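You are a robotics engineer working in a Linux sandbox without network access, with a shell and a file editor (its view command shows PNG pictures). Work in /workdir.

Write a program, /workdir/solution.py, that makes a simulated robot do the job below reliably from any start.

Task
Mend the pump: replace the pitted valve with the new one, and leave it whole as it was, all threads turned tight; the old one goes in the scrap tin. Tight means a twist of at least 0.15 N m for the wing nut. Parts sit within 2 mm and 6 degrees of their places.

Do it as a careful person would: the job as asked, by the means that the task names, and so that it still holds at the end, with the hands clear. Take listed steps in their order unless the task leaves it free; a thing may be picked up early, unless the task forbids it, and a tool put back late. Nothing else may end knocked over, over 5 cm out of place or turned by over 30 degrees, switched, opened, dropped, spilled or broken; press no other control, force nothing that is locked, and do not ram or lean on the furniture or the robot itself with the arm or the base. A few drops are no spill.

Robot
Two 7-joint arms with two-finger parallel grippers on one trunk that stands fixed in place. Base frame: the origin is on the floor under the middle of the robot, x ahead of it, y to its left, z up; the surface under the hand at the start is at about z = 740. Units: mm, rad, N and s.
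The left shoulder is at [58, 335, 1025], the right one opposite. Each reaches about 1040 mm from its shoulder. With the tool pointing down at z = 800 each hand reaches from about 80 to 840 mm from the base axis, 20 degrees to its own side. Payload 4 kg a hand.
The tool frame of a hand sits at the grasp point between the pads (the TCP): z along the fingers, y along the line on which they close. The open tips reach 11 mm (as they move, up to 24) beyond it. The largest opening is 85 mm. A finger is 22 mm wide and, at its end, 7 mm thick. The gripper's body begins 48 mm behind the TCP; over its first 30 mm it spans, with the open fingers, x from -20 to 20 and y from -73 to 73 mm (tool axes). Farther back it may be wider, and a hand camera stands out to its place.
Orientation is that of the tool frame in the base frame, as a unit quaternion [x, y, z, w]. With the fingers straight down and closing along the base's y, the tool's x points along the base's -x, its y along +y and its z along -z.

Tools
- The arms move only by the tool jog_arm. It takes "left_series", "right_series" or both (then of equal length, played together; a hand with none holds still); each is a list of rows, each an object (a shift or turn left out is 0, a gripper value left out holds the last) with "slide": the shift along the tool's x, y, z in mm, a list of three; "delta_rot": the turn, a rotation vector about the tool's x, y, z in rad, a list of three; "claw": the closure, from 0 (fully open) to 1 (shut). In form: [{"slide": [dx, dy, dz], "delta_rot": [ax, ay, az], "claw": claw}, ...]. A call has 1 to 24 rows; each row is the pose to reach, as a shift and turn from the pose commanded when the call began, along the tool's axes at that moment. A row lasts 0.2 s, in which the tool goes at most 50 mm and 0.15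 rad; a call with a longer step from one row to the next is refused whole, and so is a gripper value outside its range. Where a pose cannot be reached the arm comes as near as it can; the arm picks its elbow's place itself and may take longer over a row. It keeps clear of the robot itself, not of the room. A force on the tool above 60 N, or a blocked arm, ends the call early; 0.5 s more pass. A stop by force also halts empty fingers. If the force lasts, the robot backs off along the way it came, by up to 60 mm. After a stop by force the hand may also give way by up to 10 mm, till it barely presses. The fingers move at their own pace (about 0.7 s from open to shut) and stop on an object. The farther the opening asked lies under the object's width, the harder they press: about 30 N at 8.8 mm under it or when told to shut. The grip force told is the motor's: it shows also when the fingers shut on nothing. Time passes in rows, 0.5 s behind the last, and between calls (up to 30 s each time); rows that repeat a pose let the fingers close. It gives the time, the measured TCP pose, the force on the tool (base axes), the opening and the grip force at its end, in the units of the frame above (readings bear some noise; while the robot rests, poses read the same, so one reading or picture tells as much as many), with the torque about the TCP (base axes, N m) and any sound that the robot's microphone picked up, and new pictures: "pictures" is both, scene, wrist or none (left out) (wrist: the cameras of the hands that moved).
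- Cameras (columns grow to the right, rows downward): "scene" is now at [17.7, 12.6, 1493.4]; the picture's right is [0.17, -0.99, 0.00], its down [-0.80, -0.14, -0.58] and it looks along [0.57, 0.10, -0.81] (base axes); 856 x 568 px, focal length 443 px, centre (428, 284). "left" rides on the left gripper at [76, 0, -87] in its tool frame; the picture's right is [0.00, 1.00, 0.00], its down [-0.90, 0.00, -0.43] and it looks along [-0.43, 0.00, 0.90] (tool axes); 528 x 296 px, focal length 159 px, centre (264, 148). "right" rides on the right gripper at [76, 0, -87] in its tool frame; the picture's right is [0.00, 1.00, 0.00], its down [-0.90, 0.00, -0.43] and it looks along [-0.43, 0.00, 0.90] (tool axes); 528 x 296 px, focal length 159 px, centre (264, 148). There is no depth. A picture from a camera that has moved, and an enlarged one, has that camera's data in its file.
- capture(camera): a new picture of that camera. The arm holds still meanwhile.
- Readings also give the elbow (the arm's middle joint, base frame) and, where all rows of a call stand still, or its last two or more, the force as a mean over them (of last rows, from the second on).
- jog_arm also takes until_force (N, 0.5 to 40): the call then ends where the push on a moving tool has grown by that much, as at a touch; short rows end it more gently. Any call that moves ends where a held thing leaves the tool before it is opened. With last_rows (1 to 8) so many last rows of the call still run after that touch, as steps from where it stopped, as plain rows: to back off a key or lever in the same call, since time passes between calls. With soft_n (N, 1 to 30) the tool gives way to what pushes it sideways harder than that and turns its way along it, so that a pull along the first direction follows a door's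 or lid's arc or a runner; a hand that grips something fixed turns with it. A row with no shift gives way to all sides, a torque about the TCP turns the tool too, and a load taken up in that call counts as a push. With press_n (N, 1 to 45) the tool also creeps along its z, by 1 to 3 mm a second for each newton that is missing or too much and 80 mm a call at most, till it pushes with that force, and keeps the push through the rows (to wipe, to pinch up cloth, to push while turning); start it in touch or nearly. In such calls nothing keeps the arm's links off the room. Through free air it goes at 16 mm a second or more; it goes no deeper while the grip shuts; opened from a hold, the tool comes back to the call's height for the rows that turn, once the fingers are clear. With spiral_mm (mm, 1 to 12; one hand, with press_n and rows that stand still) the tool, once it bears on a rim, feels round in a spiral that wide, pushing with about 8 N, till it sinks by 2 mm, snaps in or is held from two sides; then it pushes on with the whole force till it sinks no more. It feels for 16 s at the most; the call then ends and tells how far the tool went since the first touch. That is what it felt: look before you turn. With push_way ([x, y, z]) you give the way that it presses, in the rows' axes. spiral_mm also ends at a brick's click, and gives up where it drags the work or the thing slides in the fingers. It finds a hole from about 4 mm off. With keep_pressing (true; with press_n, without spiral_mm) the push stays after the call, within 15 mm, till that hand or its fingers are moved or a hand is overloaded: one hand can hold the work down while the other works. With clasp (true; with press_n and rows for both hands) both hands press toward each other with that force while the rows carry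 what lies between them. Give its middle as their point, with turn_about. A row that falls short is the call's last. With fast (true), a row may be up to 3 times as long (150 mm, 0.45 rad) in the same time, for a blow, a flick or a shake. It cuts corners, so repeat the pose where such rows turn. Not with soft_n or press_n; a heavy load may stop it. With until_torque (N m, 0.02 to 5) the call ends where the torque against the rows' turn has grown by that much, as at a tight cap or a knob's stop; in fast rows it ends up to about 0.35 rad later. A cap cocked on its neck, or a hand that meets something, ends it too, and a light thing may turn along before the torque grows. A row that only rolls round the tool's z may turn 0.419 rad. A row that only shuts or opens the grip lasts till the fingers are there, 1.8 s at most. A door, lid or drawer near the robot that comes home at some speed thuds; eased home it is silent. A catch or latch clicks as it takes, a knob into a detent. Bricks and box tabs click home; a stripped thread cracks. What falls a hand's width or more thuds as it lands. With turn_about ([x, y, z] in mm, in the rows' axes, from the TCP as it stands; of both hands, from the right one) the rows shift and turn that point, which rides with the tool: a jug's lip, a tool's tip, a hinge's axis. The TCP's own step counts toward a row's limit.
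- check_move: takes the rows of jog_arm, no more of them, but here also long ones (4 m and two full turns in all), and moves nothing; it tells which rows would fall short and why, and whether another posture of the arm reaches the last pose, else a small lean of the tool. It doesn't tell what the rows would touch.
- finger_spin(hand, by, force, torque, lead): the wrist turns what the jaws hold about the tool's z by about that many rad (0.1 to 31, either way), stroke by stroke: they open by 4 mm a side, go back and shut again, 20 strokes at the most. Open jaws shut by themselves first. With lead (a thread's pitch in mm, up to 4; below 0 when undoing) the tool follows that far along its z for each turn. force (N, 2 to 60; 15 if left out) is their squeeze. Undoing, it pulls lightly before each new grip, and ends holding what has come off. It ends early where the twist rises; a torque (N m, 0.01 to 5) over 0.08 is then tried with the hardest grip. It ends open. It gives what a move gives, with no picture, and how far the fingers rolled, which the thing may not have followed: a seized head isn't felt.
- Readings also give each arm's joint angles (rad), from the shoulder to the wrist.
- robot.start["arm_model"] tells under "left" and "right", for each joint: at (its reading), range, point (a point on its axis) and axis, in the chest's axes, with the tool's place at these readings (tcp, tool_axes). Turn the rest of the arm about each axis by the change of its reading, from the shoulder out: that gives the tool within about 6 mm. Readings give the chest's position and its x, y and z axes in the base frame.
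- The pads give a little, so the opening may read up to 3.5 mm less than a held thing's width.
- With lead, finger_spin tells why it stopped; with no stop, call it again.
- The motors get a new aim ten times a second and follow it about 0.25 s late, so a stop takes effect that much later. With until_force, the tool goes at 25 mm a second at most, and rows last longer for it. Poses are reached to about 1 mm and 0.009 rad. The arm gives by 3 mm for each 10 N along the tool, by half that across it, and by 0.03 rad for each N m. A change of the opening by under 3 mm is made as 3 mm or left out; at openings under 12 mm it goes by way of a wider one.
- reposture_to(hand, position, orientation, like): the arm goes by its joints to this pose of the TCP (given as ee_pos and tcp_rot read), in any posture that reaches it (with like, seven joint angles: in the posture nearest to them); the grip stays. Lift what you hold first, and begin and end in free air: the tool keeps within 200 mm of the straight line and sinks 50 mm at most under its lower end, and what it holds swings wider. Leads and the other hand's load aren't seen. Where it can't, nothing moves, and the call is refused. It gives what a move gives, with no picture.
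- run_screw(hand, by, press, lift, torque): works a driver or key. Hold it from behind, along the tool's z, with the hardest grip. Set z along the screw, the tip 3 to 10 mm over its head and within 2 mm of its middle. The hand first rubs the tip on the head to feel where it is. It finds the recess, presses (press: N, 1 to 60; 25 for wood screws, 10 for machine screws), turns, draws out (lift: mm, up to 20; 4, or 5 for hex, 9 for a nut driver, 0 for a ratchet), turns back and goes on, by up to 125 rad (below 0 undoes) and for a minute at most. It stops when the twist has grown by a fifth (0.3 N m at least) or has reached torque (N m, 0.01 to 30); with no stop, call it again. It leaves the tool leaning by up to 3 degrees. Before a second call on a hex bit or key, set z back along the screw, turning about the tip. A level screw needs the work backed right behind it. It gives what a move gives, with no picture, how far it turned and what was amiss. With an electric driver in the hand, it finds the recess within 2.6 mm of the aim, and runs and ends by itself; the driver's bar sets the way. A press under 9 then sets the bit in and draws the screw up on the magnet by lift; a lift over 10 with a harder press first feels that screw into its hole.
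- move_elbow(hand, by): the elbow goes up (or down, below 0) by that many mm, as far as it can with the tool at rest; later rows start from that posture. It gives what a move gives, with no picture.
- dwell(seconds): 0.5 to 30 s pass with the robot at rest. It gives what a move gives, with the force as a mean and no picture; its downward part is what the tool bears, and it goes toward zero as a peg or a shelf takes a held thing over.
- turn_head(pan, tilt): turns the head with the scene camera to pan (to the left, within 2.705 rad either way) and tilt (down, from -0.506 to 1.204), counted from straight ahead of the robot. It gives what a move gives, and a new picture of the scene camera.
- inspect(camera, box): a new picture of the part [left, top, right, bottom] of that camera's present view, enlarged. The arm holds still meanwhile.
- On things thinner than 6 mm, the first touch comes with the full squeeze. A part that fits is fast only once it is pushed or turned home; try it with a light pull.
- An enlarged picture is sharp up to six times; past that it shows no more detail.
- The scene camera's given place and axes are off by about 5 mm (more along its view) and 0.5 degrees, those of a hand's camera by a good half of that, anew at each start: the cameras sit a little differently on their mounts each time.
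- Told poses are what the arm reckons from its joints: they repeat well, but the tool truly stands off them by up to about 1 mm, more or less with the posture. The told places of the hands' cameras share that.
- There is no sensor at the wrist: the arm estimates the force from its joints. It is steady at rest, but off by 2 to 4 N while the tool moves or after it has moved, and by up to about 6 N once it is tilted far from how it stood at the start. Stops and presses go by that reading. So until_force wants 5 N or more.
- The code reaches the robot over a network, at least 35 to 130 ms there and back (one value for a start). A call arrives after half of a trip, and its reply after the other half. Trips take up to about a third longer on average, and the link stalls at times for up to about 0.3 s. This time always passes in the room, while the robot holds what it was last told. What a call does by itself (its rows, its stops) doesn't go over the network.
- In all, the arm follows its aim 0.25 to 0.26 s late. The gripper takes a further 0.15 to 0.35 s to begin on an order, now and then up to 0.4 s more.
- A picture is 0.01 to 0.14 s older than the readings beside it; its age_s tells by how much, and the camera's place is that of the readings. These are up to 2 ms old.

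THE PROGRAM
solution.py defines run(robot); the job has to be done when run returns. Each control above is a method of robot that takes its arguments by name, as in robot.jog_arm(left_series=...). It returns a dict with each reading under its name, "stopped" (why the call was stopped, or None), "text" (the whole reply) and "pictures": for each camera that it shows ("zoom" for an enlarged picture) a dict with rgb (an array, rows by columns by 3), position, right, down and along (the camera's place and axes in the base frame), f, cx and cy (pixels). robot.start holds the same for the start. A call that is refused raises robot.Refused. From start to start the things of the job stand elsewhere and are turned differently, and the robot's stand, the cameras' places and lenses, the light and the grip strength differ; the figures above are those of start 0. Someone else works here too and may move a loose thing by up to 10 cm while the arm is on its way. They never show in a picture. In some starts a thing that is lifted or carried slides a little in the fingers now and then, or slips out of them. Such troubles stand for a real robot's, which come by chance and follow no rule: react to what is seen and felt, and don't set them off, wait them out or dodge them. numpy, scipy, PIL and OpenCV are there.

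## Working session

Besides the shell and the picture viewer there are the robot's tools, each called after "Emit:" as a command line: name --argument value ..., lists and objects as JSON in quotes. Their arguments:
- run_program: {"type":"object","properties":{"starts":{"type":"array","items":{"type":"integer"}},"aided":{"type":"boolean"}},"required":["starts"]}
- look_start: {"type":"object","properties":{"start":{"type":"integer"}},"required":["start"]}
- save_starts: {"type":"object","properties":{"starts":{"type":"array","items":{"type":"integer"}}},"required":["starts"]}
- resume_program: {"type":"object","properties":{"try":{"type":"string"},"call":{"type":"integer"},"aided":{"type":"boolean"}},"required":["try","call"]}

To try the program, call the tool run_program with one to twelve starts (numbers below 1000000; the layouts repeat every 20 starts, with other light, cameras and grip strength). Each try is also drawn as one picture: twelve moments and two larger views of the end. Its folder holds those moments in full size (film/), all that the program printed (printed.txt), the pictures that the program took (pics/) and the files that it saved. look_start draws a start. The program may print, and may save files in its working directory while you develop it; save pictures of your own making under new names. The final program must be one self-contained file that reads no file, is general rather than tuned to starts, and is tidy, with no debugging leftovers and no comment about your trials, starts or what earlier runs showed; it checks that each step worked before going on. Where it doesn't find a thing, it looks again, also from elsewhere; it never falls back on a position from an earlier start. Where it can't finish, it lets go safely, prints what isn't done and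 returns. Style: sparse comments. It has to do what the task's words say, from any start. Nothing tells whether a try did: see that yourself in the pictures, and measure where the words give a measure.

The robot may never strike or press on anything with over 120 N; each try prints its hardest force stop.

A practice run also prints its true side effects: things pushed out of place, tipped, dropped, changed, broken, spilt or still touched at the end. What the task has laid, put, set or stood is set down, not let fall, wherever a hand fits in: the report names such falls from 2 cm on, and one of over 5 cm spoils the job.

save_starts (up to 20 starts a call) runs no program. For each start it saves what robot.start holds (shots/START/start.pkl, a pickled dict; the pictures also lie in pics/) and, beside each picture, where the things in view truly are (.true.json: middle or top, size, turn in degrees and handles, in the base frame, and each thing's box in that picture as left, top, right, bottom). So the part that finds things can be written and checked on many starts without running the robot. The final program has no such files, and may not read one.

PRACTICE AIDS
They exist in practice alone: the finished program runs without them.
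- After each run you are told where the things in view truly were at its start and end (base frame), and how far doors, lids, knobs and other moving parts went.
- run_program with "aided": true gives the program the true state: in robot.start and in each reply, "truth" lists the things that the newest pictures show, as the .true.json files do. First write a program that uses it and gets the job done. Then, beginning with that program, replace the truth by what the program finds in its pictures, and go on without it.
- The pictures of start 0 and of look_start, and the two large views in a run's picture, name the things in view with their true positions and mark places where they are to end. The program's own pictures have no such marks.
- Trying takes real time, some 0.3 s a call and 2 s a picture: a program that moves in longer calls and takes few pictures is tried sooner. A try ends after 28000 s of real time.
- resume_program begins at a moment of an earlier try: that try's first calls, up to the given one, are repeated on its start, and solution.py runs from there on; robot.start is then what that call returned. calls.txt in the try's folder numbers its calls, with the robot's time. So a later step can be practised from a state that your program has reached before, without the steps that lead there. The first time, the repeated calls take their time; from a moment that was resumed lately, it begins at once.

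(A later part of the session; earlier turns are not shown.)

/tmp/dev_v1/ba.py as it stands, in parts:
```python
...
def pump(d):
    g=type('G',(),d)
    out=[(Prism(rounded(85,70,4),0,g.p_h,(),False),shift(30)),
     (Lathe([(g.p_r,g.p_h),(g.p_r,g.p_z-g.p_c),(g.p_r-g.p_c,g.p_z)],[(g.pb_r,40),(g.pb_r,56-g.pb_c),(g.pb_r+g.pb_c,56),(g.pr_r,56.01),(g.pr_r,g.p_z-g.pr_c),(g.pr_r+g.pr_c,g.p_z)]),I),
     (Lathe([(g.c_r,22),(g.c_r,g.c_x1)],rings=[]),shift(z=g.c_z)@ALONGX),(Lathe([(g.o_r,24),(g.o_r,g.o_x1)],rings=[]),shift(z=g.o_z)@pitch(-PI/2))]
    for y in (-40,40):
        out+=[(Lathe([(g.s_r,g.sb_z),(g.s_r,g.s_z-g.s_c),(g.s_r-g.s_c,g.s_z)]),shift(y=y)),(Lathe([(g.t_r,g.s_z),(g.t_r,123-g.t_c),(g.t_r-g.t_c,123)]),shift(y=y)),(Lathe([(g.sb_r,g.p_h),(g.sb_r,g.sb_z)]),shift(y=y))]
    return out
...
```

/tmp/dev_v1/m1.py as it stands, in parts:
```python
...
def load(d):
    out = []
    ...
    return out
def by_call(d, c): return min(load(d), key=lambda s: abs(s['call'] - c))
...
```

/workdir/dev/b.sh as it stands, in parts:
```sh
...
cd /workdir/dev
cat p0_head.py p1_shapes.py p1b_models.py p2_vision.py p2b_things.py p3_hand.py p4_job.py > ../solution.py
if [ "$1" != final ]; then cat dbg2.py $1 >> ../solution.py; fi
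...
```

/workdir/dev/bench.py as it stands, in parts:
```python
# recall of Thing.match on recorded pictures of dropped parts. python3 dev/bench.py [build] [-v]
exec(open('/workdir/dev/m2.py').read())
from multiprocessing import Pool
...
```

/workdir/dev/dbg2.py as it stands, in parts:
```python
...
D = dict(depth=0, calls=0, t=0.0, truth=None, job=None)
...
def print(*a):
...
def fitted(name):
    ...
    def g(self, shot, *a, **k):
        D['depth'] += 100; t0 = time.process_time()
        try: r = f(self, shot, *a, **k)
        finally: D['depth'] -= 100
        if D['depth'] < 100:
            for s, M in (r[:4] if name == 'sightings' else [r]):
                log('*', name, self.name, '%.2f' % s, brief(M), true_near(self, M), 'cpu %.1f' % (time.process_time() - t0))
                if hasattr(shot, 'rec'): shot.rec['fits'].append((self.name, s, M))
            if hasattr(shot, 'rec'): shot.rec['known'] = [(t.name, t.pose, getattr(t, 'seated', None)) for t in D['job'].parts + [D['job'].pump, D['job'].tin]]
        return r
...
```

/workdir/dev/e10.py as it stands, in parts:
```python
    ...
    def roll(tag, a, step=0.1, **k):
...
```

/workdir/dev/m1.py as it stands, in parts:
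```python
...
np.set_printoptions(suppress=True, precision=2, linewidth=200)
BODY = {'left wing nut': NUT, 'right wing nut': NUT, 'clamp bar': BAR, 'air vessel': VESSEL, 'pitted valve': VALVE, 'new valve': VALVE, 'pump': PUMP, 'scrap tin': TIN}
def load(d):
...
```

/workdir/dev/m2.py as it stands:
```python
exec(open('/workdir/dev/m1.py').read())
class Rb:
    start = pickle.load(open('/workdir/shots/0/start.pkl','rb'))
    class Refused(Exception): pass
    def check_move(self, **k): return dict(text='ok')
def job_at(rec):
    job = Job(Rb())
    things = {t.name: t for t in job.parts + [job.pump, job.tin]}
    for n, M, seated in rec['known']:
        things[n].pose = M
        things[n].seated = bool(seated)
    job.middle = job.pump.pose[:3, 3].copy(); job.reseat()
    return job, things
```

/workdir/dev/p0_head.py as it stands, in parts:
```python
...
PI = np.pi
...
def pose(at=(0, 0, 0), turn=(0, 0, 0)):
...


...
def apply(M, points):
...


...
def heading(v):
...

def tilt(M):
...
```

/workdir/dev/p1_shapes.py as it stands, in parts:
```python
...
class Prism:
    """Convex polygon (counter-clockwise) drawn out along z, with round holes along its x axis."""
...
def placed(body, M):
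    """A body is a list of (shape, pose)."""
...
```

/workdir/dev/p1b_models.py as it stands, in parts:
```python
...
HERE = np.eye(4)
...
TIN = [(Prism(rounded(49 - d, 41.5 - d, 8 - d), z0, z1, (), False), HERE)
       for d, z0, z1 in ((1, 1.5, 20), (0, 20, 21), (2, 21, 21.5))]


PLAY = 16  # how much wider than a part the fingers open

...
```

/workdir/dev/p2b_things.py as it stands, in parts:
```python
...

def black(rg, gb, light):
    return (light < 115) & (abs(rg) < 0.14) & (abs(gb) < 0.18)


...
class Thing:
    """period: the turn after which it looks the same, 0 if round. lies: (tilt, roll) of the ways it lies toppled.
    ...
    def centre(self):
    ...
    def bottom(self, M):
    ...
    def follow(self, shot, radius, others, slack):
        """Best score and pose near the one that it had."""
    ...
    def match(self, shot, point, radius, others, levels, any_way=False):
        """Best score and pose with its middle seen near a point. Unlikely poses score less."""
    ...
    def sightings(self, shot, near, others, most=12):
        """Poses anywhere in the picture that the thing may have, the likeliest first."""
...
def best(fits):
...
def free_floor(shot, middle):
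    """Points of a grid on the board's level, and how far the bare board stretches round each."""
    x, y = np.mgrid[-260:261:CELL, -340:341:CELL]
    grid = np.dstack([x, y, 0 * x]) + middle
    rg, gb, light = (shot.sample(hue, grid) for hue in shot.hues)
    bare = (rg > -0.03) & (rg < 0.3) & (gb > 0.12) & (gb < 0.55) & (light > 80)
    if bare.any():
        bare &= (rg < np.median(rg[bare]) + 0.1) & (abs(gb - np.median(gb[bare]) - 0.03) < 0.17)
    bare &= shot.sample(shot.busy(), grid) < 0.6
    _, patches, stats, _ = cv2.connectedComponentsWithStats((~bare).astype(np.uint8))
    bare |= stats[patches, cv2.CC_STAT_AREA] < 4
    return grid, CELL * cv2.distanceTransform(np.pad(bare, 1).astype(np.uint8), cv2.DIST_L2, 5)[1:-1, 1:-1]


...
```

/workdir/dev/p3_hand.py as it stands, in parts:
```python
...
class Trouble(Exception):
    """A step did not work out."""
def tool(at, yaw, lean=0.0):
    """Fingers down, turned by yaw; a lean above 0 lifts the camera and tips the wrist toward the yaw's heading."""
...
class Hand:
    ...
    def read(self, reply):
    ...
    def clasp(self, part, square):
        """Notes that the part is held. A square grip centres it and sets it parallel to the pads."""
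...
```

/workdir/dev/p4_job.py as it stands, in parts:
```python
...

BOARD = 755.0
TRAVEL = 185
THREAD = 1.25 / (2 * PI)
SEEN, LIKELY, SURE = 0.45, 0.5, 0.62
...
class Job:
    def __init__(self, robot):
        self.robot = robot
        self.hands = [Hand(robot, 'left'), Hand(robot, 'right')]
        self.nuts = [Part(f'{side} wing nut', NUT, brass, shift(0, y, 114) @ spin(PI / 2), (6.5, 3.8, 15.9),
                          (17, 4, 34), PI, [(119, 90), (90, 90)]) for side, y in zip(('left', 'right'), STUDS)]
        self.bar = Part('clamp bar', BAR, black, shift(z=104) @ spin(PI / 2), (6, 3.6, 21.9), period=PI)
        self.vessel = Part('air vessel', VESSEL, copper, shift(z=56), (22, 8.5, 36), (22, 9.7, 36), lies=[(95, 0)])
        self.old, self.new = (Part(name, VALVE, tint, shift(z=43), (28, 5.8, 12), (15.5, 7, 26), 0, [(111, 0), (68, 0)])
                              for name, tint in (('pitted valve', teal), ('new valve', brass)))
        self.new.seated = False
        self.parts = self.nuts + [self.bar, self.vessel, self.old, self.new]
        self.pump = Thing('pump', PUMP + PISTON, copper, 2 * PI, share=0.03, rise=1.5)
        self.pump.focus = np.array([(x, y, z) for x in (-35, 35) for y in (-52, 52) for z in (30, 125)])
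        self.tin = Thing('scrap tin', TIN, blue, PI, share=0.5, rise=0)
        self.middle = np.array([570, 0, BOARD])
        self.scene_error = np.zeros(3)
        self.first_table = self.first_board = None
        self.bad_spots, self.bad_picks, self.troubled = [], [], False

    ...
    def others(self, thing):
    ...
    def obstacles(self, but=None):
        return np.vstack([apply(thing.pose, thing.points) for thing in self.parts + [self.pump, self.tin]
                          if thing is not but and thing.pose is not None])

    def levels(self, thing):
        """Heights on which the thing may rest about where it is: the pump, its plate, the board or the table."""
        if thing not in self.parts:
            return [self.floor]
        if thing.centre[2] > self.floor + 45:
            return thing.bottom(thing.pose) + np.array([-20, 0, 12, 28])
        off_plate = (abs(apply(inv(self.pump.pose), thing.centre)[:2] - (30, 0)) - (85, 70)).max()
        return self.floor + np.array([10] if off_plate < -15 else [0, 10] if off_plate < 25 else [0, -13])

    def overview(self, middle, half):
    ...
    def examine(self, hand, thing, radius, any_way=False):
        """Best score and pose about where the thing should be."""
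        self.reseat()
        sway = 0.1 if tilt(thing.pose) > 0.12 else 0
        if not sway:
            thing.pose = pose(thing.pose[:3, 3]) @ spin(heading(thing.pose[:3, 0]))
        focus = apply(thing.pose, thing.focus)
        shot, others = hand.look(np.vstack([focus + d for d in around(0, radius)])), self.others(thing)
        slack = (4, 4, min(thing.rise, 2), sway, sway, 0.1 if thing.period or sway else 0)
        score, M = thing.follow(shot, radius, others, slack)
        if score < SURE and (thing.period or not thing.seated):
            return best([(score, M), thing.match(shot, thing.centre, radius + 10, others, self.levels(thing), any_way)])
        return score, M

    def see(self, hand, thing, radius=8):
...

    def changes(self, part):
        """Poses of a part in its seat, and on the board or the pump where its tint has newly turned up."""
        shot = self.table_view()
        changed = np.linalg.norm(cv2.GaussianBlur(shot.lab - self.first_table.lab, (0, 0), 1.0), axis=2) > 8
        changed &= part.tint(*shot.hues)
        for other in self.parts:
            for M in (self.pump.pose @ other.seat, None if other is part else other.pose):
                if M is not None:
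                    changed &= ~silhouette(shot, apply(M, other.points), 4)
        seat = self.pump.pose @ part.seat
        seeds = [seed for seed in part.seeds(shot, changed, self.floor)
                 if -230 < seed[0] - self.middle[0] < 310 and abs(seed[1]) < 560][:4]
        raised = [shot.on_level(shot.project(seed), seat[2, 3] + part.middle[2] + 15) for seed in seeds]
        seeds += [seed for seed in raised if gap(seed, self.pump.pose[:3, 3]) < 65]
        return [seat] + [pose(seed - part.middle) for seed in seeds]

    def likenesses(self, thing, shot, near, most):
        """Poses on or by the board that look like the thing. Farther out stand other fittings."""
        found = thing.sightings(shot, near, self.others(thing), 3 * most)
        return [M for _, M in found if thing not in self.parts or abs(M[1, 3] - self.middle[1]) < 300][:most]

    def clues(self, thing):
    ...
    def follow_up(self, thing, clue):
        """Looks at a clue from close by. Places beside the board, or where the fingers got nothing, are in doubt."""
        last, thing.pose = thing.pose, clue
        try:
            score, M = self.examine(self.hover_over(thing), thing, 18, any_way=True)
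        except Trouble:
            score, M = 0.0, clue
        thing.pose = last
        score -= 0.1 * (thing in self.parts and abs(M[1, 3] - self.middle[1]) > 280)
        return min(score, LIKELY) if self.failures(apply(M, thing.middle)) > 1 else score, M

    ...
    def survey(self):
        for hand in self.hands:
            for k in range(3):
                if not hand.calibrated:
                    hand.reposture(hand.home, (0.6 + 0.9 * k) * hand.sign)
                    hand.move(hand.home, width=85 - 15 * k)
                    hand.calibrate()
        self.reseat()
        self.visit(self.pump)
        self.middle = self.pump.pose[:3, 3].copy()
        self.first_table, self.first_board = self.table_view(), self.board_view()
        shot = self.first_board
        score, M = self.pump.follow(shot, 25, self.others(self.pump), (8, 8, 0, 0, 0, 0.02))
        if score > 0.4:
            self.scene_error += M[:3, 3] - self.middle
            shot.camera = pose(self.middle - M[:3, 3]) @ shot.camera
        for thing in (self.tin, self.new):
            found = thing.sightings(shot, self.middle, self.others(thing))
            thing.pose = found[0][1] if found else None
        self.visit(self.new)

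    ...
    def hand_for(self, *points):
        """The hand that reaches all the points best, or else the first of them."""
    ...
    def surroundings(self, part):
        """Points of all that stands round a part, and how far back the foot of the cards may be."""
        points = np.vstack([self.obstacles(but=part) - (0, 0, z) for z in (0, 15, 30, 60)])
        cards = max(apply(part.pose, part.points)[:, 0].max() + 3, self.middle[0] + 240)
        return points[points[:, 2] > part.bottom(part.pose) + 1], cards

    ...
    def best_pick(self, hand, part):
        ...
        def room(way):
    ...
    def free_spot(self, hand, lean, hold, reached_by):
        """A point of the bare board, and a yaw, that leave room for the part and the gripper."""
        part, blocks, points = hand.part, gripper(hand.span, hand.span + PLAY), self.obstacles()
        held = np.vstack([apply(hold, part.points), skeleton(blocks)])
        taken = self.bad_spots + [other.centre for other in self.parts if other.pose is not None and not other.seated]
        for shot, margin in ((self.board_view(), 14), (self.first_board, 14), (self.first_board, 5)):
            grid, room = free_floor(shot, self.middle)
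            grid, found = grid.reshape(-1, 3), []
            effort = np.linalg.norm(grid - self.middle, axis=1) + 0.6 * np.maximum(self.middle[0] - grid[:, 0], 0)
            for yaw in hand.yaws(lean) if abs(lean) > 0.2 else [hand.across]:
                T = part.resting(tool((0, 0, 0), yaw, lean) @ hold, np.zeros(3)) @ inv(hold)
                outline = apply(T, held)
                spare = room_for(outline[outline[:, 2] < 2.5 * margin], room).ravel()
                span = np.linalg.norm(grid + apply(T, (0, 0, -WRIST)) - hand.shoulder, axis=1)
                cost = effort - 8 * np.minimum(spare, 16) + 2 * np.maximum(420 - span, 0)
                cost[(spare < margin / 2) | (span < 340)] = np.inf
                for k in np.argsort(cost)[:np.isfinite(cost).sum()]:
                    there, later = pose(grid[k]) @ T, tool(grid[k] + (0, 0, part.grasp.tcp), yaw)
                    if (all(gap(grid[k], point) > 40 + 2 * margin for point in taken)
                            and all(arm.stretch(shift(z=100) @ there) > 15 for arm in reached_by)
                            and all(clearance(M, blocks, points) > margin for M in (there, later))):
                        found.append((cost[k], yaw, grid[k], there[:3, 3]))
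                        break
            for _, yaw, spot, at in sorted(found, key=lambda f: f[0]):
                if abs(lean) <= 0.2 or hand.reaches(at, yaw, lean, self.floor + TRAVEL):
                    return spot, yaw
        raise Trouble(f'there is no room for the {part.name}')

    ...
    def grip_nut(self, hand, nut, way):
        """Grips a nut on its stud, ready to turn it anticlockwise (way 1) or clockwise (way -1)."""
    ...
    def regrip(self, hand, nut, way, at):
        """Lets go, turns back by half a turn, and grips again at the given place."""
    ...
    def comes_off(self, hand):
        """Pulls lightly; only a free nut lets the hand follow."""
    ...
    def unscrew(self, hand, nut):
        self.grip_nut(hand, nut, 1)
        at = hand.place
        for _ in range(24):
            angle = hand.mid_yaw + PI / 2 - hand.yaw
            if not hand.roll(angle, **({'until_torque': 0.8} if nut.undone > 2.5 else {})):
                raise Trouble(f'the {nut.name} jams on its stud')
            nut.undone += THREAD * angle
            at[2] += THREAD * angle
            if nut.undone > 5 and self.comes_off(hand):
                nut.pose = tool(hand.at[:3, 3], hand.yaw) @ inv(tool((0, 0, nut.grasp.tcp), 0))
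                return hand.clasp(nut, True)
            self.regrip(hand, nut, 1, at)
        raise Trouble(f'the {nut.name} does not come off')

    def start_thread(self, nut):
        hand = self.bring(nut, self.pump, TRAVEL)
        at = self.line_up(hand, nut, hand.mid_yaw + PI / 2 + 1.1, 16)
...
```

```bash
cd /workdir; python3 - <<'E'
def sub(f, a, b):
    s = open('dev/' + f).read(); assert s.count(a) == 1, (f, a, s.count(a)); open('dev/' + f, 'w').write(s.replace(a, b))
sub('p1b_models.py', '''       for d, z0, z1 in ((1, 1.5, 20), (0, 20, 21), (2, 21, 21.5))]

''', '''       for d, z0, z1 in ((1, 1.5, 20), (0, 20, 21), (2, 21, 21.5))]
BLOCK = [(Prism([(-25, -25), (25, -25), (25, 25), (-25, 25)], 0, 18, [(0, 9)]), HERE)]
BOARD = [(box(-150, 150, -250, 250, -12, 0), HERE)]
''')
sub('p2b_things.py', '''def black(rg''', '''def brown(rg, gb, light):
    return (rg > 0.05) & (rg > 0.55 * gb) & (gb > 0.03) & (light < 130)


def black(rg''')
s = open('dev/p4_job.py').read().replace('BOARD = 755.0', 'BOARD_TOP = 755.0').replace('[570, 0, BOARD]', '[570, 0, BOARD_TOP]'); open('dev/p4_job.py', 'w').write(s)
sub('p4_job.py', '''        self.middle = np.array([570''', '''        self.block = Thing('wooden block', BLOCK, brown, PI / 2, share=0.5, rise=0)
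        self.board = Thing('board', BOARD, brown, PI, share=0.001, rise=0)
        self.middle = np.array([570''')
sub('p4_job.py', '''        return np.vstack([apply(thing.pose, thing.points) for thing in self.parts + [self.pump, self.tin]
                          if thing is not but and thing.pose is not None])
''', '''        things = self.parts + [self.pump, self.tin, self.block, self.board]
        return np.vstack([apply(thing.pose, thing.points) for thing in things
                          if thing is not but and thing.pose is not None])
''')
sub('p4_job.py', '''        """Heights on which the thing may rest about where it is: the pump, its plate, the board or the table."""''',
 '''        """Heights on which the thing may rest about where it is."""''')
sub('p4_job.py', '''        off_plate = (abs(apply(inv(self.pump.pose), thing.centre)[:2] - (30, 0)) - (85, 70)).max()
        return self.floor + np.array([10] if off_plate < -15 else [0, 10] if off_plate < 25 else [0, -13])
''', '''        levels = []
        for support in (self.block, self.pump, self.board):
            if support.pose is not None:
                slab, M = placed(support.body, support.pose)[0]
                at = apply(inv(M), thing.centre)
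                outside = np.maximum(slab.low - at, at - slab.high)[:2].max()
                levels += [slab.high[2]] * bool(outside < 25)
                if outside < -15:
                    return self.floor + np.array(levels)
        return self.floor + np.array(sorted({*levels, 0, -13}))
''')
sub('p4_job.py', '''            return best([(score, M), thing.match(shot, thing.centre, radius + 10, others, self.levels(thing), any_way)])
        return score, M
''', '''            anew = thing.match(shot, thing.centre, radius + 10, others, self.levels(thing), any_way)
            score, M = best([(score, M), anew])
        if tilt(M) > 0.12 and thing.centre[2] < self.floor + 45:
            # One picture gives the distance of a toppled part only roughly.
            drop, ray = min(self.levels(thing) - thing.bottom(M), key=abs), apply(M, thing.middle) - shot.eye
            M = pose(ray * drop / ray[2]) @ M if abs(drop) < 8 else M
        return score, M
''')
sub('p4_job.py', '''        return [M for _, M in found if thing not in self.parts or abs(M[1, 3] - self.middle[1]) < 300][:most]
''', '''        return [M for _, M in found if thing not in self.parts or self.by_board(M, 300)][:most]
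''')
sub('p4_job.py', '''    def changes(self, part):''', '''    def by_board(self, M, distance):
        return abs(M[:2, 3] - self.middle[:2]).max() < distance

    def changes(self, part):''')
sub('p4_job.py', "score -= 0.1 * (thing in self.parts and abs(M[1, 3] - self.middle[1]) > 280)", "score -= 0.1 * (thing in self.parts and not self.by_board(M, 280))")
sub('p4_job.py', '''        for thing in (self.tin, self.new):
            found''', '''        self.board.pose = self.pump.pose
        score, M = self.board.follow(shot, 40, [], (8, 8, 0, 0, 0, 0.05))
        self.board.pose = M if score > SEEN else None
        for thing in (self.block, self.tin, self.new):
            found''')
sub('p4_job.py', "points[:, 2] > part.bottom(part.pose) + 1]", "points[:, 2] > part.bottom(part.pose) + 2]")
sub('p4_job.py', '''np.maximum(self.middle[0] - grid[:, 0], 0)
''', '''np.maximum(self.middle[0] - grid[:, 0], 0)
            if not hand.square:
                effort -= 8 * np.minimum(room.ravel(), 50)
''')
sub('p4_job.py', '''        self.grip_nut(hand, nut, 1)
        at = hand.place
        for _ in range(24):
            angle = hand.mid_yaw + PI / 2 - hand.yaw
            if not hand.roll(angle, **({'until_torque': 0.8} if nut.undone > 2.5 else {})):
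                raise Trouble(f'the {nut.name} jams on its stud')
            nut.undone += THREAD * angle
            at[2] += THREAD * angle
            if nut.undone > 5 and self.comes_off(hand):
                nut.pose = tool(hand.at[:3, 3], hand.yaw) @ inv(tool((0, 0, nut.grasp.tcp), 0))
                return hand.clasp(nut, True)
            self.regrip(hand, nut, 1, at)
        raise Trouble(f'the {nut.name} does not come off')
''', '''        self.grip_nut(hand, nut, 1)
        at, strokes = hand.place, 0
        while not (nut.undone > 5 and self.comes_off(hand)):
            if strokes == 24:
                raise Trouble(f'the {nut.name} does not come off')
            if strokes:
                self.regrip(hand, nut, 1, at)
            angle = hand.mid_yaw + PI / 2 - hand.yaw
            if not hand.roll(angle, **({'until_torque': 0.8} if nut.undone > 2.5 else {})):
                raise Trouble(f'the {nut.name} jams on its stud')
            nut.undone += THREAD * angle
            at[2] += THREAD * angle
            strokes += 1
        nut.pose = tool(hand.at[:3, 3], hand.yaw) @ inv(tool((0, 0, nut.grasp.tcp), 0))
        hand.clasp(nut, True)
''')
s = open('dev/m1.py').read().replace("'scrap tin': TIN}", "'scrap tin': TIN, 'wooden block': BLOCK, 'board': BOARD}"); open('dev/m1.py', 'w').write(s)
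s = open('dev/dbg2.py').read().replace("[D['job'].pump, D['job'].tin]]", "[D['job'].pump, D['job'].tin, D['job'].block, D['job'].board]]"); open('dev/dbg2.py', 'w').write(s)
s = open('dev/m2.py').read().replace("[job.pump, job.tin]}", "[job.pump, job.tin, job.block, job.board]}"); open('dev/m2.py', 'w').write(s)
E
cat > /tmp/bb.py <<'E'
exec(open('/workdir/dev/m2.py').read())
from multiprocessing import Pool
cv2.setNumThreads(1)
def one(d):
    S = load(d); s = [s for s in S if s['tag'] == 'scene' and s['fits'] and s['fits'][0][0] == 'pump' and s['call'] > 8][0]
    job, T = job_at(s); sh = s['make'](); M = s['fits'][0][2]; sh.camera = pose(job.middle - M[:3, 3]) @ sh.camera; t0 = time.process_time()
    job.board.pose = job.pump.pose
    sc, M = job.board.follow(sh, 40, [], (8, 8, 0, 0, 0, 0.05)); t1 = time.process_time()
    f = job.block.sightings(sh, job.middle, job.others(job.block))
    return '%s board %.2f %s h%.3f | block %s cpu %.1f %.1f' % (d[-12:], sc, (M[:3, 3] - job.middle).round(1), heading(M[:3, 0]), [(round(a, 2), (b[:2, 3] - job.middle[:2]).round().tolist()) for a, b in f[:2]], t1 - t0, time.process_time() - t1)
with Pool() as p: print(*p.map(one, sorted(glob.glob('/workdir/runs/028*') + glob.glob('/workdir/runs/03[01]*')), 1), sep='\n')
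E
python3 /tmp/bb.py
```

```text
multiprocessing.pool.RemoteTraceback: 
"""
Traceback (most recent call last):
  File "/tmp/bb.py", line 6, in one
    job, T = job_at(s); sh = s['make'](); M = s['fits'][0][2]; sh.camera = pose(job.middle - M[:3, 3]) @ sh.camera; t0 = time.process_time()
             ~~~~~~^^^
  File "<string>", line 12, in job_at
TypeError: 'NoneType' object is not subscriptable
"""

The above exception was the direct cause of the following exception:

Traceback (most recent call last):
  File "/tmp/bb.py", line 11, in <module>
    with Pool() as p: print(*p.map(one, sorted(glob.glob('/workdir/runs/028*') + glob.glob('/workdir/runs/03[01]*')), 1), sep='\n')
                             ~~~~~^^^^^^^^^^^^^^^^^^^^^^^^^^^^^^^^^^^^^^^^^^^^^^^^^^^^^^^^^^^^^^^^^^^^^^^^^^^^^^^^^^^^^^
TypeError: 'NoneType' object is not subscriptable
```

```bash
cd /workdir; sed -i "s/and s\['call'\] > 8\]\[0\]/and dict(k[:2] for k in s['known'])['pump'] is not None][0]/" /tmp/bb.py; python3 /tmp/bb.py
```

```text
/028_start44 board 0.83 [-5.2  0.  -0. ] h-0.006 | block [(0.89, [56.0, 170.0])] cpu 0.0 1.6
/028_start48 board 0.59 [-6.7  3.1  0. ] h-0.004 | block [(np.float64(0.86), [56.0, 172.0]), (0.43, [-152.0, -320.0])] cpu 0.0 1.7
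s/028_start6 board 0.73 [-4.7 -0.7 -0. ] h-0.007 | block [(0.86, [56.0, 169.0])] cpu 0.0 1.6
/028_start61 board 0.61 [-6.4 -5.  -0. ] h-0.008 | block [(0.83, [56.0, 166.0]), (0.38, [17.0, 315.0])] cpu 0.0 1.7
/028_start62 board 0.94 [-5.8  0.3 -0. ] h0.001 | block [(0.87, [54.0, 170.0])] cpu 0.0 1.5
/028_start63 board 0.93 [-5.5  0.5 -0. ] h-0.004 | block [(0.86, [55.0, 170.0])] cpu 0.1 1.4
s/028_start7 board 0.77 [-5.  -0.8 -0. ] h0.011 | block [(0.83, [53.0, 170.0])] cpu 0.0 1.6
/028_start70 board 0.60 [-1.9 -2.9 -0. ] h0.005 | block [(0.86, [55.0, 169.0])] cpu 0.0 1.6
/028_start72 board 0.68 [-4.5 -0.3 -0. ] h0.006 | block [(0.86, [54.0, 170.0])] cpu 0.0 1.6
/028_start73 board 0.57 [-3.   2.1 -0. ] h0.010 | block [(0.85, [53.0, 168.0])] cpu 0.0 1.6
/028_start76 board 0.69 [-4.3 -2.1 -0. ] h0.008 | block [(0.84, [53.0, 169.0])] cpu 0.0 1.6
/028_start79 board 0.57 [-2.4 -3.3 -0. ] h-0.002 | block [(0.84, [55.0, 168.0])] cpu 0.0 1.6
030_start100 board 0.89 [-5.7 -1.  -0. ] h0.009 | block [(0.86, [52.0, 170.0])] cpu 0.0 1.6
030_start102 board 0.58 [-1.2 -4.2 -0. ] h-0.006 | block [(0.79, [55.0, 167.0])] cpu 0.0 1.6
030_start107 board 0.59 [-4.2 -0.8 -0. ] h-0.005 | block [(0.87, [56.0, 169.0]), (0.3, [43.0, -316.0])] cpu 0.0 1.6
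030_start113 board 0.50 [-7.4 -3.7 -0. ] h-0.001 | block [(0.81, [53.0, 168.0])] cpu 0.0 1.6
030_start115 board 0.79 [-5.8 -1.9 -0. ] h0.011 | block [(0.81, [51.0, 170.0])] cpu 0.0 1.7
030_start117 board 0.65 [-4.  -1.2 -0. ] h0.004 | block [(0.86, [55.0, 170.0])] cpu 0.0 1.6
/030_start81 board 0.79 [-5. -0. -0.] h0.003 | block [(0.86, [54.0, 170.0])] cpu 0.0 1.7
/030_start84 board 0.62 [-4.6 -0.6 -0. ] h0.010 | block [(0.85, [53.0, 170.0])] cpu 0.0 1.6
/030_start85 board 0.54 [-0.2  4.8 -0. ] h0.008 | block [(0.72, [52.0, 166.0])] cpu 0.0 1.7
/030_start86 board 0.59 [-6.6 -4.3 -0. ] h0.003 | block [(0.82, [54.0, 168.0])] cpu 0.0 1.6
/030_start90 board 0.91 [-5.8 -0.2  0. ] h0.009 | block [(0.88, [53.0, 171.0])] cpu 0.0 1.6
/030_start91 board 0.70 [-4.8 -0.2 -0. ] h0.000 | block [(0.84, [54.0, 170.0])] cpu 0.0 1.6
031_start117 board 0.66 [-4.   2.1 -0. ] h0.003 | block [(0.86, [55.0, 170.0])] cpu 0.0 1.6
031_start120 board 0.83 [-6.  -0.6  0. ] h-0.001 | block [(0.84, [55.0, 170.0])] cpu 0.0 1.7
031_start123 board 0.57 [-1.9 -2.8 -0. ] h-0.000 | block [(0.82, [55.0, 168.0])] cpu 0.0 1.7
031_start126 board 0.94 [-5.9  0.7  0. ] h0.006 | block [(0.88, [54.0, 171.0])] cpu 0.0 1.6
031_start128 board 0.92 [-5.7 -0.1  0. ] h0.000 | block [(0.9, [55.0, 171.0]), (np.float64(0.39), [55.0, -100.0])] cpu 0.0 1.6
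031_start129 board 0.76 [-5.4  0.2 -0. ] h0.002 | block [(0.85, [53.0, 169.0]), (np.float64(0.41), [80.0, 320.0])] cpu 0.0 1.4
031_start132 board 0.59 [-4.   1.4 -0. ] h0.005 | block [(0.84, [53.0, 169.0]), (np.float64(0.4), [-137.0, -317.0])] cpu 0.0 1.5
031_start134 board 0.65 [-6.5  2.7  0. ] h-0.004 | block [(0.87, [56.0, 172.0])] cpu 0.0 1.6
031_start138 board 0.69 [-4.8 -0.2 -0. ] h-0.001 | block [(0.88, [54.0, 170.0])] cpu 0.0 1.6
/031_start81 board 0.79 [-5. -0. -0.] h0.003 | block [(0.86, [54.0, 170.0])] cpu 0.0 1.6
/031_start84 board 0.59 [-4.7  1.1 -0. ] h0.010 | block [(0.9, [53.0, 170.0]), (0.3, [48.0, -318.0])] cpu 0.0 1.6
/031_start91 board 0.74 [-4.9  0.  -0. ] h0.000 | block [(0.84, [54.0, 170.0])] cpu 0.0 1.6
```

```bash
cd /workdir; python3 - <<'E'
def sub(f, a, b):
    s = open('dev/' + f).read(); assert s.count(a) == 1, (f, a, s.count(a)); open('dev/' + f, 'w').write(s.replace(a, b))
sub('p2b_things.py', '''def brown(rg''', '''def pine(rg, gb, light):
    return (rg > -0.03) & (rg < 0.3) & (gb > 0.12) & (gb < 0.55) & (light > 80)


def brown(rg''')
sub('p2b_things.py', "    bare = (rg > -0.03) & (rg < 0.3) & (gb > 0.12) & (gb < 0.55) & (light > 80)\n", "    bare = pine(rg, gb, light)\n")
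sub('p4_job.py', "Thing('board', BOARD, brown, PI, share=0.001, rise=0)", "Thing('board', BOARD, pine, PI, rise=0)")
E
python3 /tmp/bb.py | awk '{print $3}' | sort | head -3; sed -i 's/^    job.middle = job.pump.pose\[:3, 3\].copy(); job.reseat()/&\n    if job.board.pose is None: job.board.pose = pose(job.middle + (-5, 0, 0)); job.block.pose = pose(job.middle + (55, 170, 0))/' dev/m2.py
cat > /tmp/pk.py <<'E'
exec(open('/workdir/dev/m2.py').read())
for d, c, n in (('031_start134', 122, 'left wing nut'), ('031_start126', 261, 'left wing nut'), ('031_start126', 199, 'left wing nut'), ('031_start84', 339, 'clamp bar'), ('030_start81', 256, 'new valve')):
    s = by_call(d, c); job, T = job_at(s); part = T[n]; part.pose = s['fits'][-1][2]; part.seated = False
    hand = job.hand_for(part.centre + (0, 0, 150)); t0 = time.process_time()
    job.approach = lambda h, p: print('   rake', p)
    hand.feel = lambda *a, **k: 0; hand.go = lambda at, **k: print('   way', at - hand.place); job.rise = lambda h: 0
    try: print(d, job.levels(part) - job.floor, job.best_pick(hand, part))
    except Trouble as e: print(d, e)
    print('   cpu %.1f' % (time.process_time() - t0))
E
python3 /tmp/pk.py; python3 dev/bench.py build | tail; dev/b.sh x6.py
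```

```text
0.50
0.54
0.57
031_start134 [18.  0.] Pick(at=array([584.16, 239.4 , 787.92]), yaw=np.float64(1.4494786056300664), lean=-0.35, width=np.float64(15.99757754950815), opening=np.float64(21.99757754950815), square=np.False_, short=np.float64(9.745255954301511))
   cpu 1.8
031_start126 [18.  0.] Pick(at=array([570.52, 134.13, 782.3 ]), yaw=np.float64(1.4883214382779855), lean=0.35, width=np.float64(29.91844617688946), opening=np.float64(35.91844617688946), square=np.False_, short=np.float64(6.7651072243556625))
   cpu 1.6
031_start126 [9.3 0. ] Pick(at=array([517.15, 101.32, 782.27]), yaw=np.float64(4.279816869636928), lean=-0.55, width=34, opening=50, square=np.True_, short=np.float64(0.0))
   cpu 0.3
   rake Pick(at=array([496.05, -31.09, 774.32]), yaw=np.float64(4.440892098500626e-16), lean=0, width=0, opening=0, square=False, short=0)
   way [-25.   0.   0.]
031_start84 the clamp bar had to be dragged into the open
   cpu 0.7
030_start81 [18.  0.] Pick(at=array([619.28, 186.92, 782.48]), yaw=np.float64(0.15407715064211658), lean=0, width=np.float64(32.25489077732624), opening=np.float64(48.25489077732624), square=np.False_, short=np.float64(0.0))
   cpu 0.4
1747 ../solution.pyTraceback (most recent call last):
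  File "/workdir/dev/bench.py", line 43, in <module>
    if 'build' in sys.argv: build()
                            ~~~~~^^
  File "/workdir/dev/bench.py", line 19, in build
    for s in load(d):
             ~~~~^^^
  File "<string>", line 9, in load
FileNotFoundError: [Errno 2] No such file or directory: '/workdir/runs/032_start132/shots.pkl'
```

```bash
cd /workdir; ls; ls dev; ls runs | tail -20; cat dev/b.sh; wc -l dev/p*.py; awk 'length>120' dev/p*.py
```

```text
dev
old
pics
runs
shots
solution.py
start0
D.json
b.sh
ba.py
bench.py
dbg.py
dbg2.py
e1.py
e10.py
e2.py
e3.py
e4.py
e5.py
e6.py
e7.py
e8.py
e9.py
lg.sh
lib0.py
m0.py
m1.py
m2.py
p0_head.py
p1_shapes.py
p1b_models.py
p2_vision.py
p2b_things.py
p3_hand.py
p4_job.py
tile.py
v.py
w.py
x1.py
x2.py
x3.py
x4.py
x5.py
x6.py
030_start117
030_start81
030_start84
030_start85
030_start86
030_start90
030_start91
031_start117
031_start120
031_start123
031_start126
031_start128
031_start129
031_start132
031_start134
031_start138
031_start81
031_start84
031_start91
032_start132
#!/bin/bash
cd /workdir/dev
cat p0_head.py p1_shapes.py p1b_models.py p2_vision.py p2b_things.py p3_hand.py p4_job.py > ../solution.py
if [ "$1" != final ]; then cat dbg2.py $1 >> ../solution.py; fi
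python3 -m pyflakes ../solution.py 2>/dev/null; python3 -c "import ast;ast.parse(open('/workdir/solution.py').read())"; wc -l ../solution.py
   66 dev/p0_head.py
  107 dev/p1_shapes.py
   74 dev/p1b_models.py
  159 dev/p2_vision.py
  206 dev/p2b_things.py
  251 dev/p3_hand.py
  745 dev/p4_job.py
 1608 total
```

```bash
cd /workdir; cat dev/p0_head.py dev/p1_shapes.py dev/p1b_models.py
```

```text
"""Mend the feed pump: take it apart, swap the pitted valve for the new one and rebuild it."""
from collections import namedtuple
from itertools import product

import cv2
import numpy as np
from scipy.spatial import KDTree
from scipy.spatial.transform import Rotation

PI = np.pi
UP = np.array([0.0, 0.0, 1.0])


# ---------------------------------------------------------------- poses (4 x 4, mm)

def pose(at=(0, 0, 0), turn=(0, 0, 0)):
    M = np.eye(4)
    M[:3, :3] = Rotation.from_rotvec(np.array(turn, float)).as_matrix()
    M[:3, 3] = at
    return M


def shift(x=0.0, y=0.0, z=0.0):
    return pose((x, y, z))


def spin(angle):
    return pose(turn=(0, 0, angle))


def pitch(angle):
    return pose(turn=(0, angle, 0))


def inv(M):
    return np.linalg.inv(M)


def apply(M, points):
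    return np.asarray(points, float) @ M[:3, :3].T + M[:3, 3]


def rotvec(M):
    return Rotation.from_matrix(M[:3, :3]).as_rotvec()


def unit(v):
    return v / (np.linalg.norm(v, axis=-1, keepdims=True) + 1e-9)


def wrap(angle, period=2 * PI):
    return (angle + period / 2) % period - period / 2


def heading(v):
    return np.arctan2(v[1], v[0])


def tilt(M):
    return np.arccos(np.clip(M[2, 2], -1, 1))


def gap(a, b):
    return float(np.linalg.norm(np.asarray(a)[:2] - np.asarray(b)[:2]))


# ---------------------------------------------------------------- shapes

def segment(a, b, step):
    a, b = np.array(a, float), np.array(b, float)
    n = max(1, int(round(np.linalg.norm(b - a) / step)))
    return np.hstack([a + np.outer((np.arange(n) + 0.5) / n, b - a), np.tile(unit(b - a), (n, 1))])


def circle(r, z, step, x=0.0):
    a = np.linspace(0, 2 * PI, max(12, int(2 * PI * r / step)), endpoint=False)
    c, s = np.cos(a), np.sin(a)
    return np.column_stack([x + r * c, r * s, z + 0 * a, -s, c, 0 * a])


class Lathe:
    """Solid of revolution, from (radius, height) profiles of its outside and its hollow."""

    def __init__(self, outer, hollow=None, rings=None):
        self.outer = np.array(outer, float)
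        self.hollow = np.array(hollow, float) if hollow else None
        self.rings = list(outer) + list(hollow or []) if rings is None else rings
        r, z = self.outer[:, 0].max(), self.outer[:, 1]
        self.low, self.high = np.array([-r, -r, z[0]]), np.array([r, r, z[-1]])

    def edges(self, eye, step):
        out = [circle(r, z, step) for r, z in self.rings]
        grazing = []
        for (r0, z0), (r1, z1) in zip(self.outer, self.outer[1:]):
            if z1 - z0 > 1.2:
                c = (r0 + (r1 - r0) / (z1 - z0) * (eye[2] - z0)) / max(np.hypot(*eye[:2]), 1e-6)
                a = np.arccos(np.clip(c, -1, 1))
                if grazing and (r0, z0) not in self.rings:
                    grazing += [(r0, b, z0) for b in np.linspace(grazing[-1][1], a, 6)[1:-1]]
                grazing += [(r0, a, z0), (r1, a, z1)]
        for side in (-1, 1):
            line = [(r * np.cos(heading(eye) + side * a), r * np.sin(heading(eye) + side * a), z)
                    for r, a, z in grazing]
            out += [segment(p, q, step) for p, q, g, h in zip(line, line[1:], grazing, grazing[1:])
                    if p != q and 0 < g[1] + h[1] < 2 * PI]
        return np.vstack(out) if out else np.zeros((0, 6))

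    def holds(self, P, grow):
        solid = r < np.interp(P[:, 2], self.outer[:, 1], self.outer[:, 0]) + grow
        if self.hollow is not None:
            solid &= r > np.interp(P[:, 2], self.hollow[:, 1], self.hollow[:, 0], left=-9) - grow
        return solid


class Prism:
    """Convex polygon (counter-clockwise) drawn out along z, with round holes along its x axis."""

    def __init__(self, corners, z0, z1, holes=(), upright_edges=True):
        self.corners = np.array(corners, float)
        self.next = np.roll(self.corners, -1, axis=0)
        self.holes, self.upright_edges = holes, upright_edges
        self.normals = unit((self.next - self.corners) @ [[0, -1], [1, 0]])
        self.reach = (self.normals * self.corners).sum(1)
        self.low, self.high = np.append(self.corners.min(0), z0), np.append(self.corners.max(0), z1)

    def edges(self, eye, step):
        levels = self.low[2], self.high[2]
        out = [segment((*a, z), (*b, z), step) for a, b in zip(self.corners, self.next) for z in levels]
        if self.upright_edges:
            out += [segment((*a, levels[0]), (*a, levels[1]), step) for a in self.corners]
        out += [circle(r, z, step, x) for x, r in self.holes for z in levels]
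        return np.vstack(out)

    def holds(self, P, grow):
        solid = (P[:, :2] @ self.normals.T < self.reach + grow).all(1)
        for x, r in self.holes:
            solid &= np.hypot(P[:, 0] - x, P[:, 1]) > r - grow
        return solid


def box(x0, x1, y0, y1, z0, z1):
    return Prism([(x0, y0), (x1, y0), (x1, y1), (x0, y1)], z0, z1)


def rounded(x, y, r):
    return [(sx * (x - r) + r * np.cos(a), sy * (y - r) + r * np.sin(a))
            for k, (sx, sy) in enumerate([(1, 1), (-1, 1), (-1, -1), (1, -1)])
            for a in np.linspace(k * PI / 2, (k + 1) * PI / 2, 4)]


def placed(body, M):
    """A body is a list of (shape, pose)."""
    return [(shape, M @ L) for shape, L in body]


def hidden(points, eye, body, grow):
    """Which points the body hides from the eye."""
    out = np.zeros(len(points), bool)
    for shape, M in body:
        P, E = apply(inv(M), points), apply(inv(M), eye)
        ray = unit(E - P) + 1e-9
        t0, t1 = (shape.low - grow - P) / ray, (shape.high + grow - P) / ray
        enter = np.maximum(np.minimum(t0, t1).max(1), 0.3)
        leave = np.minimum(np.maximum(t0, t1).min(1), np.linalg.norm(E - P, axis=1))
        k = np.flatnonzero((enter < leave) & ~out)
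        if len(k):
            t = enter[k, None] + (leave - enter)[k, None] * np.linspace(0.01, 0.99, 16) ** 1.5
            Q = P[k, None] + t[..., None] * ray[k, None]
            out[k] = shape.holds(Q.reshape(-1, 3), grow).reshape(len(k), -1).any(1)
    return out


# ---------------------------------------------------------------- the things, each with its origin under its middle

HERE = np.eye(4)
ON_EDGE = pose(turn=(PI / 2, 0, 0))
STUDS = (40, -40)

WING = Prism([(7.9, 0.3), (15.9, 11.5), (17, 18.3), (12.5, 19.9), (6.1, 9.7)], -2, 2)
NUT = [(Lathe([(8, 0.5), (8, 9.5), (7.5, 10)], [(4.3, 0), (4.3, 9.2), (5.1, 10)]), HERE),
       (WING, ON_EDGE), (WING, spin(PI) @ ON_EDGE)]
BAR = [(Prism(rounded(53, 11, 7.8), 0.7, 9.3, [(-40, 4.3), (0, 5.3), (40, 4.3)], False), HERE)]
VESSEL = [(Lathe([(20, 0.4), (20, 7.6), (19.6, 8)], rings=[(20, 0.4), (19.8, 7.8)]), HERE),
          (Lathe([(18, 8), (18, 30), (17.5, 35), (16, 40), (13.6, 44.5), (10.4, 47), (4.5, 48.3)],
                 rings=[(18, 8), (18, 30)]), HERE),
          (Lathe([(4.5, 48.3), (4.5, 54.2), (3.7, 55)]), HERE)]
VALVE = [(Lathe([(6.4, 0), (7.9, 1.5), (7.9, 13)]), HERE),
         (Lathe([(12.3, 13), (13, 13.7), (13, 17.1), (12.3, 17.9)]), HERE),
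         (Lathe([(6, 17.9), (6, 35), (5, 36)]), HERE)]

PLATE = [(Prism(rounded(85, 70, 4), 0, 9.3, (), False), shift(30))]
BARREL = [(Lathe([(24.5, 10), (24.5, 61.6)], [(8.3, 42), (8.3, 54.8), (9.5, 56), (20.7, 56.01), (20.7, 61.7)],
                 [(24.5, 10), (24.5, 61.6), (8.3, 54.8), (9.5, 56), (20.7, 56.01), (20.7, 61.7)]), HERE)]
PIPES = [(Lathe([(13.9, 22), (13.9, 72)], rings=[(13.9, 72)]), shift(z=31) @ pitch(PI / 2)),
         (Lathe([(5.9, 24), (5.9, 35)], rings=[]), shift(z=26) @ pitch(-PI / 2))]
POST = [(Lathe([(10, 10), (10, 21)]), HERE), (Lathe([(6.9, 21), (6.9, 103.5)]), HERE),
        (Lathe([(4, 103.5), (4, 122.1), (3.1, 123)]), HERE)]
PUMP = PLATE + BARREL + PIPES + placed(POST, shift(y=STUDS[0])) + placed(POST, shift(y=STUDS[1]))
PISTON = [(Lathe([(17, 72), (17, 84), (7, 85), (7, 115)]), shift(z=31) @ pitch(PI / 2)),
          (Lathe([(9, 35), (9, 47), (4, 48), (4, 56)]), shift(z=26) @ pitch(-PI / 2))]
TIN = [(Prism(rounded(49 - d, 41.5 - d, 8 - d), z0, z1, (), False), HERE)
       for d, z0, z1 in ((1, 1.5, 20), (0, 20, 21), (2, 21, 21.5))]
BLOCK = [(Prism([(-25, -25), (25, -25), (25, 25), (-25, 25)], 0, 18, [(0, 9)]), HERE)]
BOARD = [(box(-150, 150, -250, 250, -12, 0), HERE)]

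PLAY = 16  # how much wider than a part the fingers open


def fingertip(width):
    """How far the fingers reach beyond the TCP."""
    return np.sqrt(57.2 ** 2 - (width / 2 - 5.9) ** 2) - 33.4


def pads(width):
    y, z = width / 2, fingertip(width) - 3.1
    half = [(10.9, z - 34.3), (10.9, z), (9, z + 2.2), (6, z + 3.1)]
    rubber = Prism(half + [(-x, height) for x, height in half[::-1]], -y - 1.55, -y, (), False)
    finger = [(rubber, ON_EDGE), (box(-10.9, 10.9, y + 1.55, y + 6.65, z - 34.3, z), HERE)]
    return finger + placed(finger, spin(PI))


def knuckles(width):
    y, z = width / 2, fingertip(width)
    finger = [(box(-8, 8, y + 7.5, y + 15, z - 45, z - 8), HERE), (box(-13, 13, y + 2, y + 32, -70, z - 41), HERE)]
    return finger + placed(finger, spin(PI))


def gripper(width, opening):
    """Boxes round the fingers between two openings, their links, the body, the wrist and the camera."""
    y, out, tip = width / 2, opening / 2, fingertip(width)
    fingers = [box(-x, x, *sorted((side * y, side * y1)), z0, z1) for side in (-1, 1) for x, y1, z0, z1 in (
        (11, out + 7, -18, tip), (8, out + 15, -18, tip - 8), (13, out + 32, -40, -18))]
    body = 50 + 0.54 * out
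    return fingers + [box(-20, 20, -body, body, -78, -40), box(-45, 45, -48, 48, -350, -78),
                      box(45, 100, -22, 22, -125, -80)]


def skeleton(blocks):
    return np.vstack([block.edges(None, 8)[:, :3] for block in blocks])


def clearance(T, blocks, points):
    P = apply(inv(T), points)
    return min(np.linalg.norm(P - np.clip(P, block.low, block.high), axis=1).min() for block in blocks)
```

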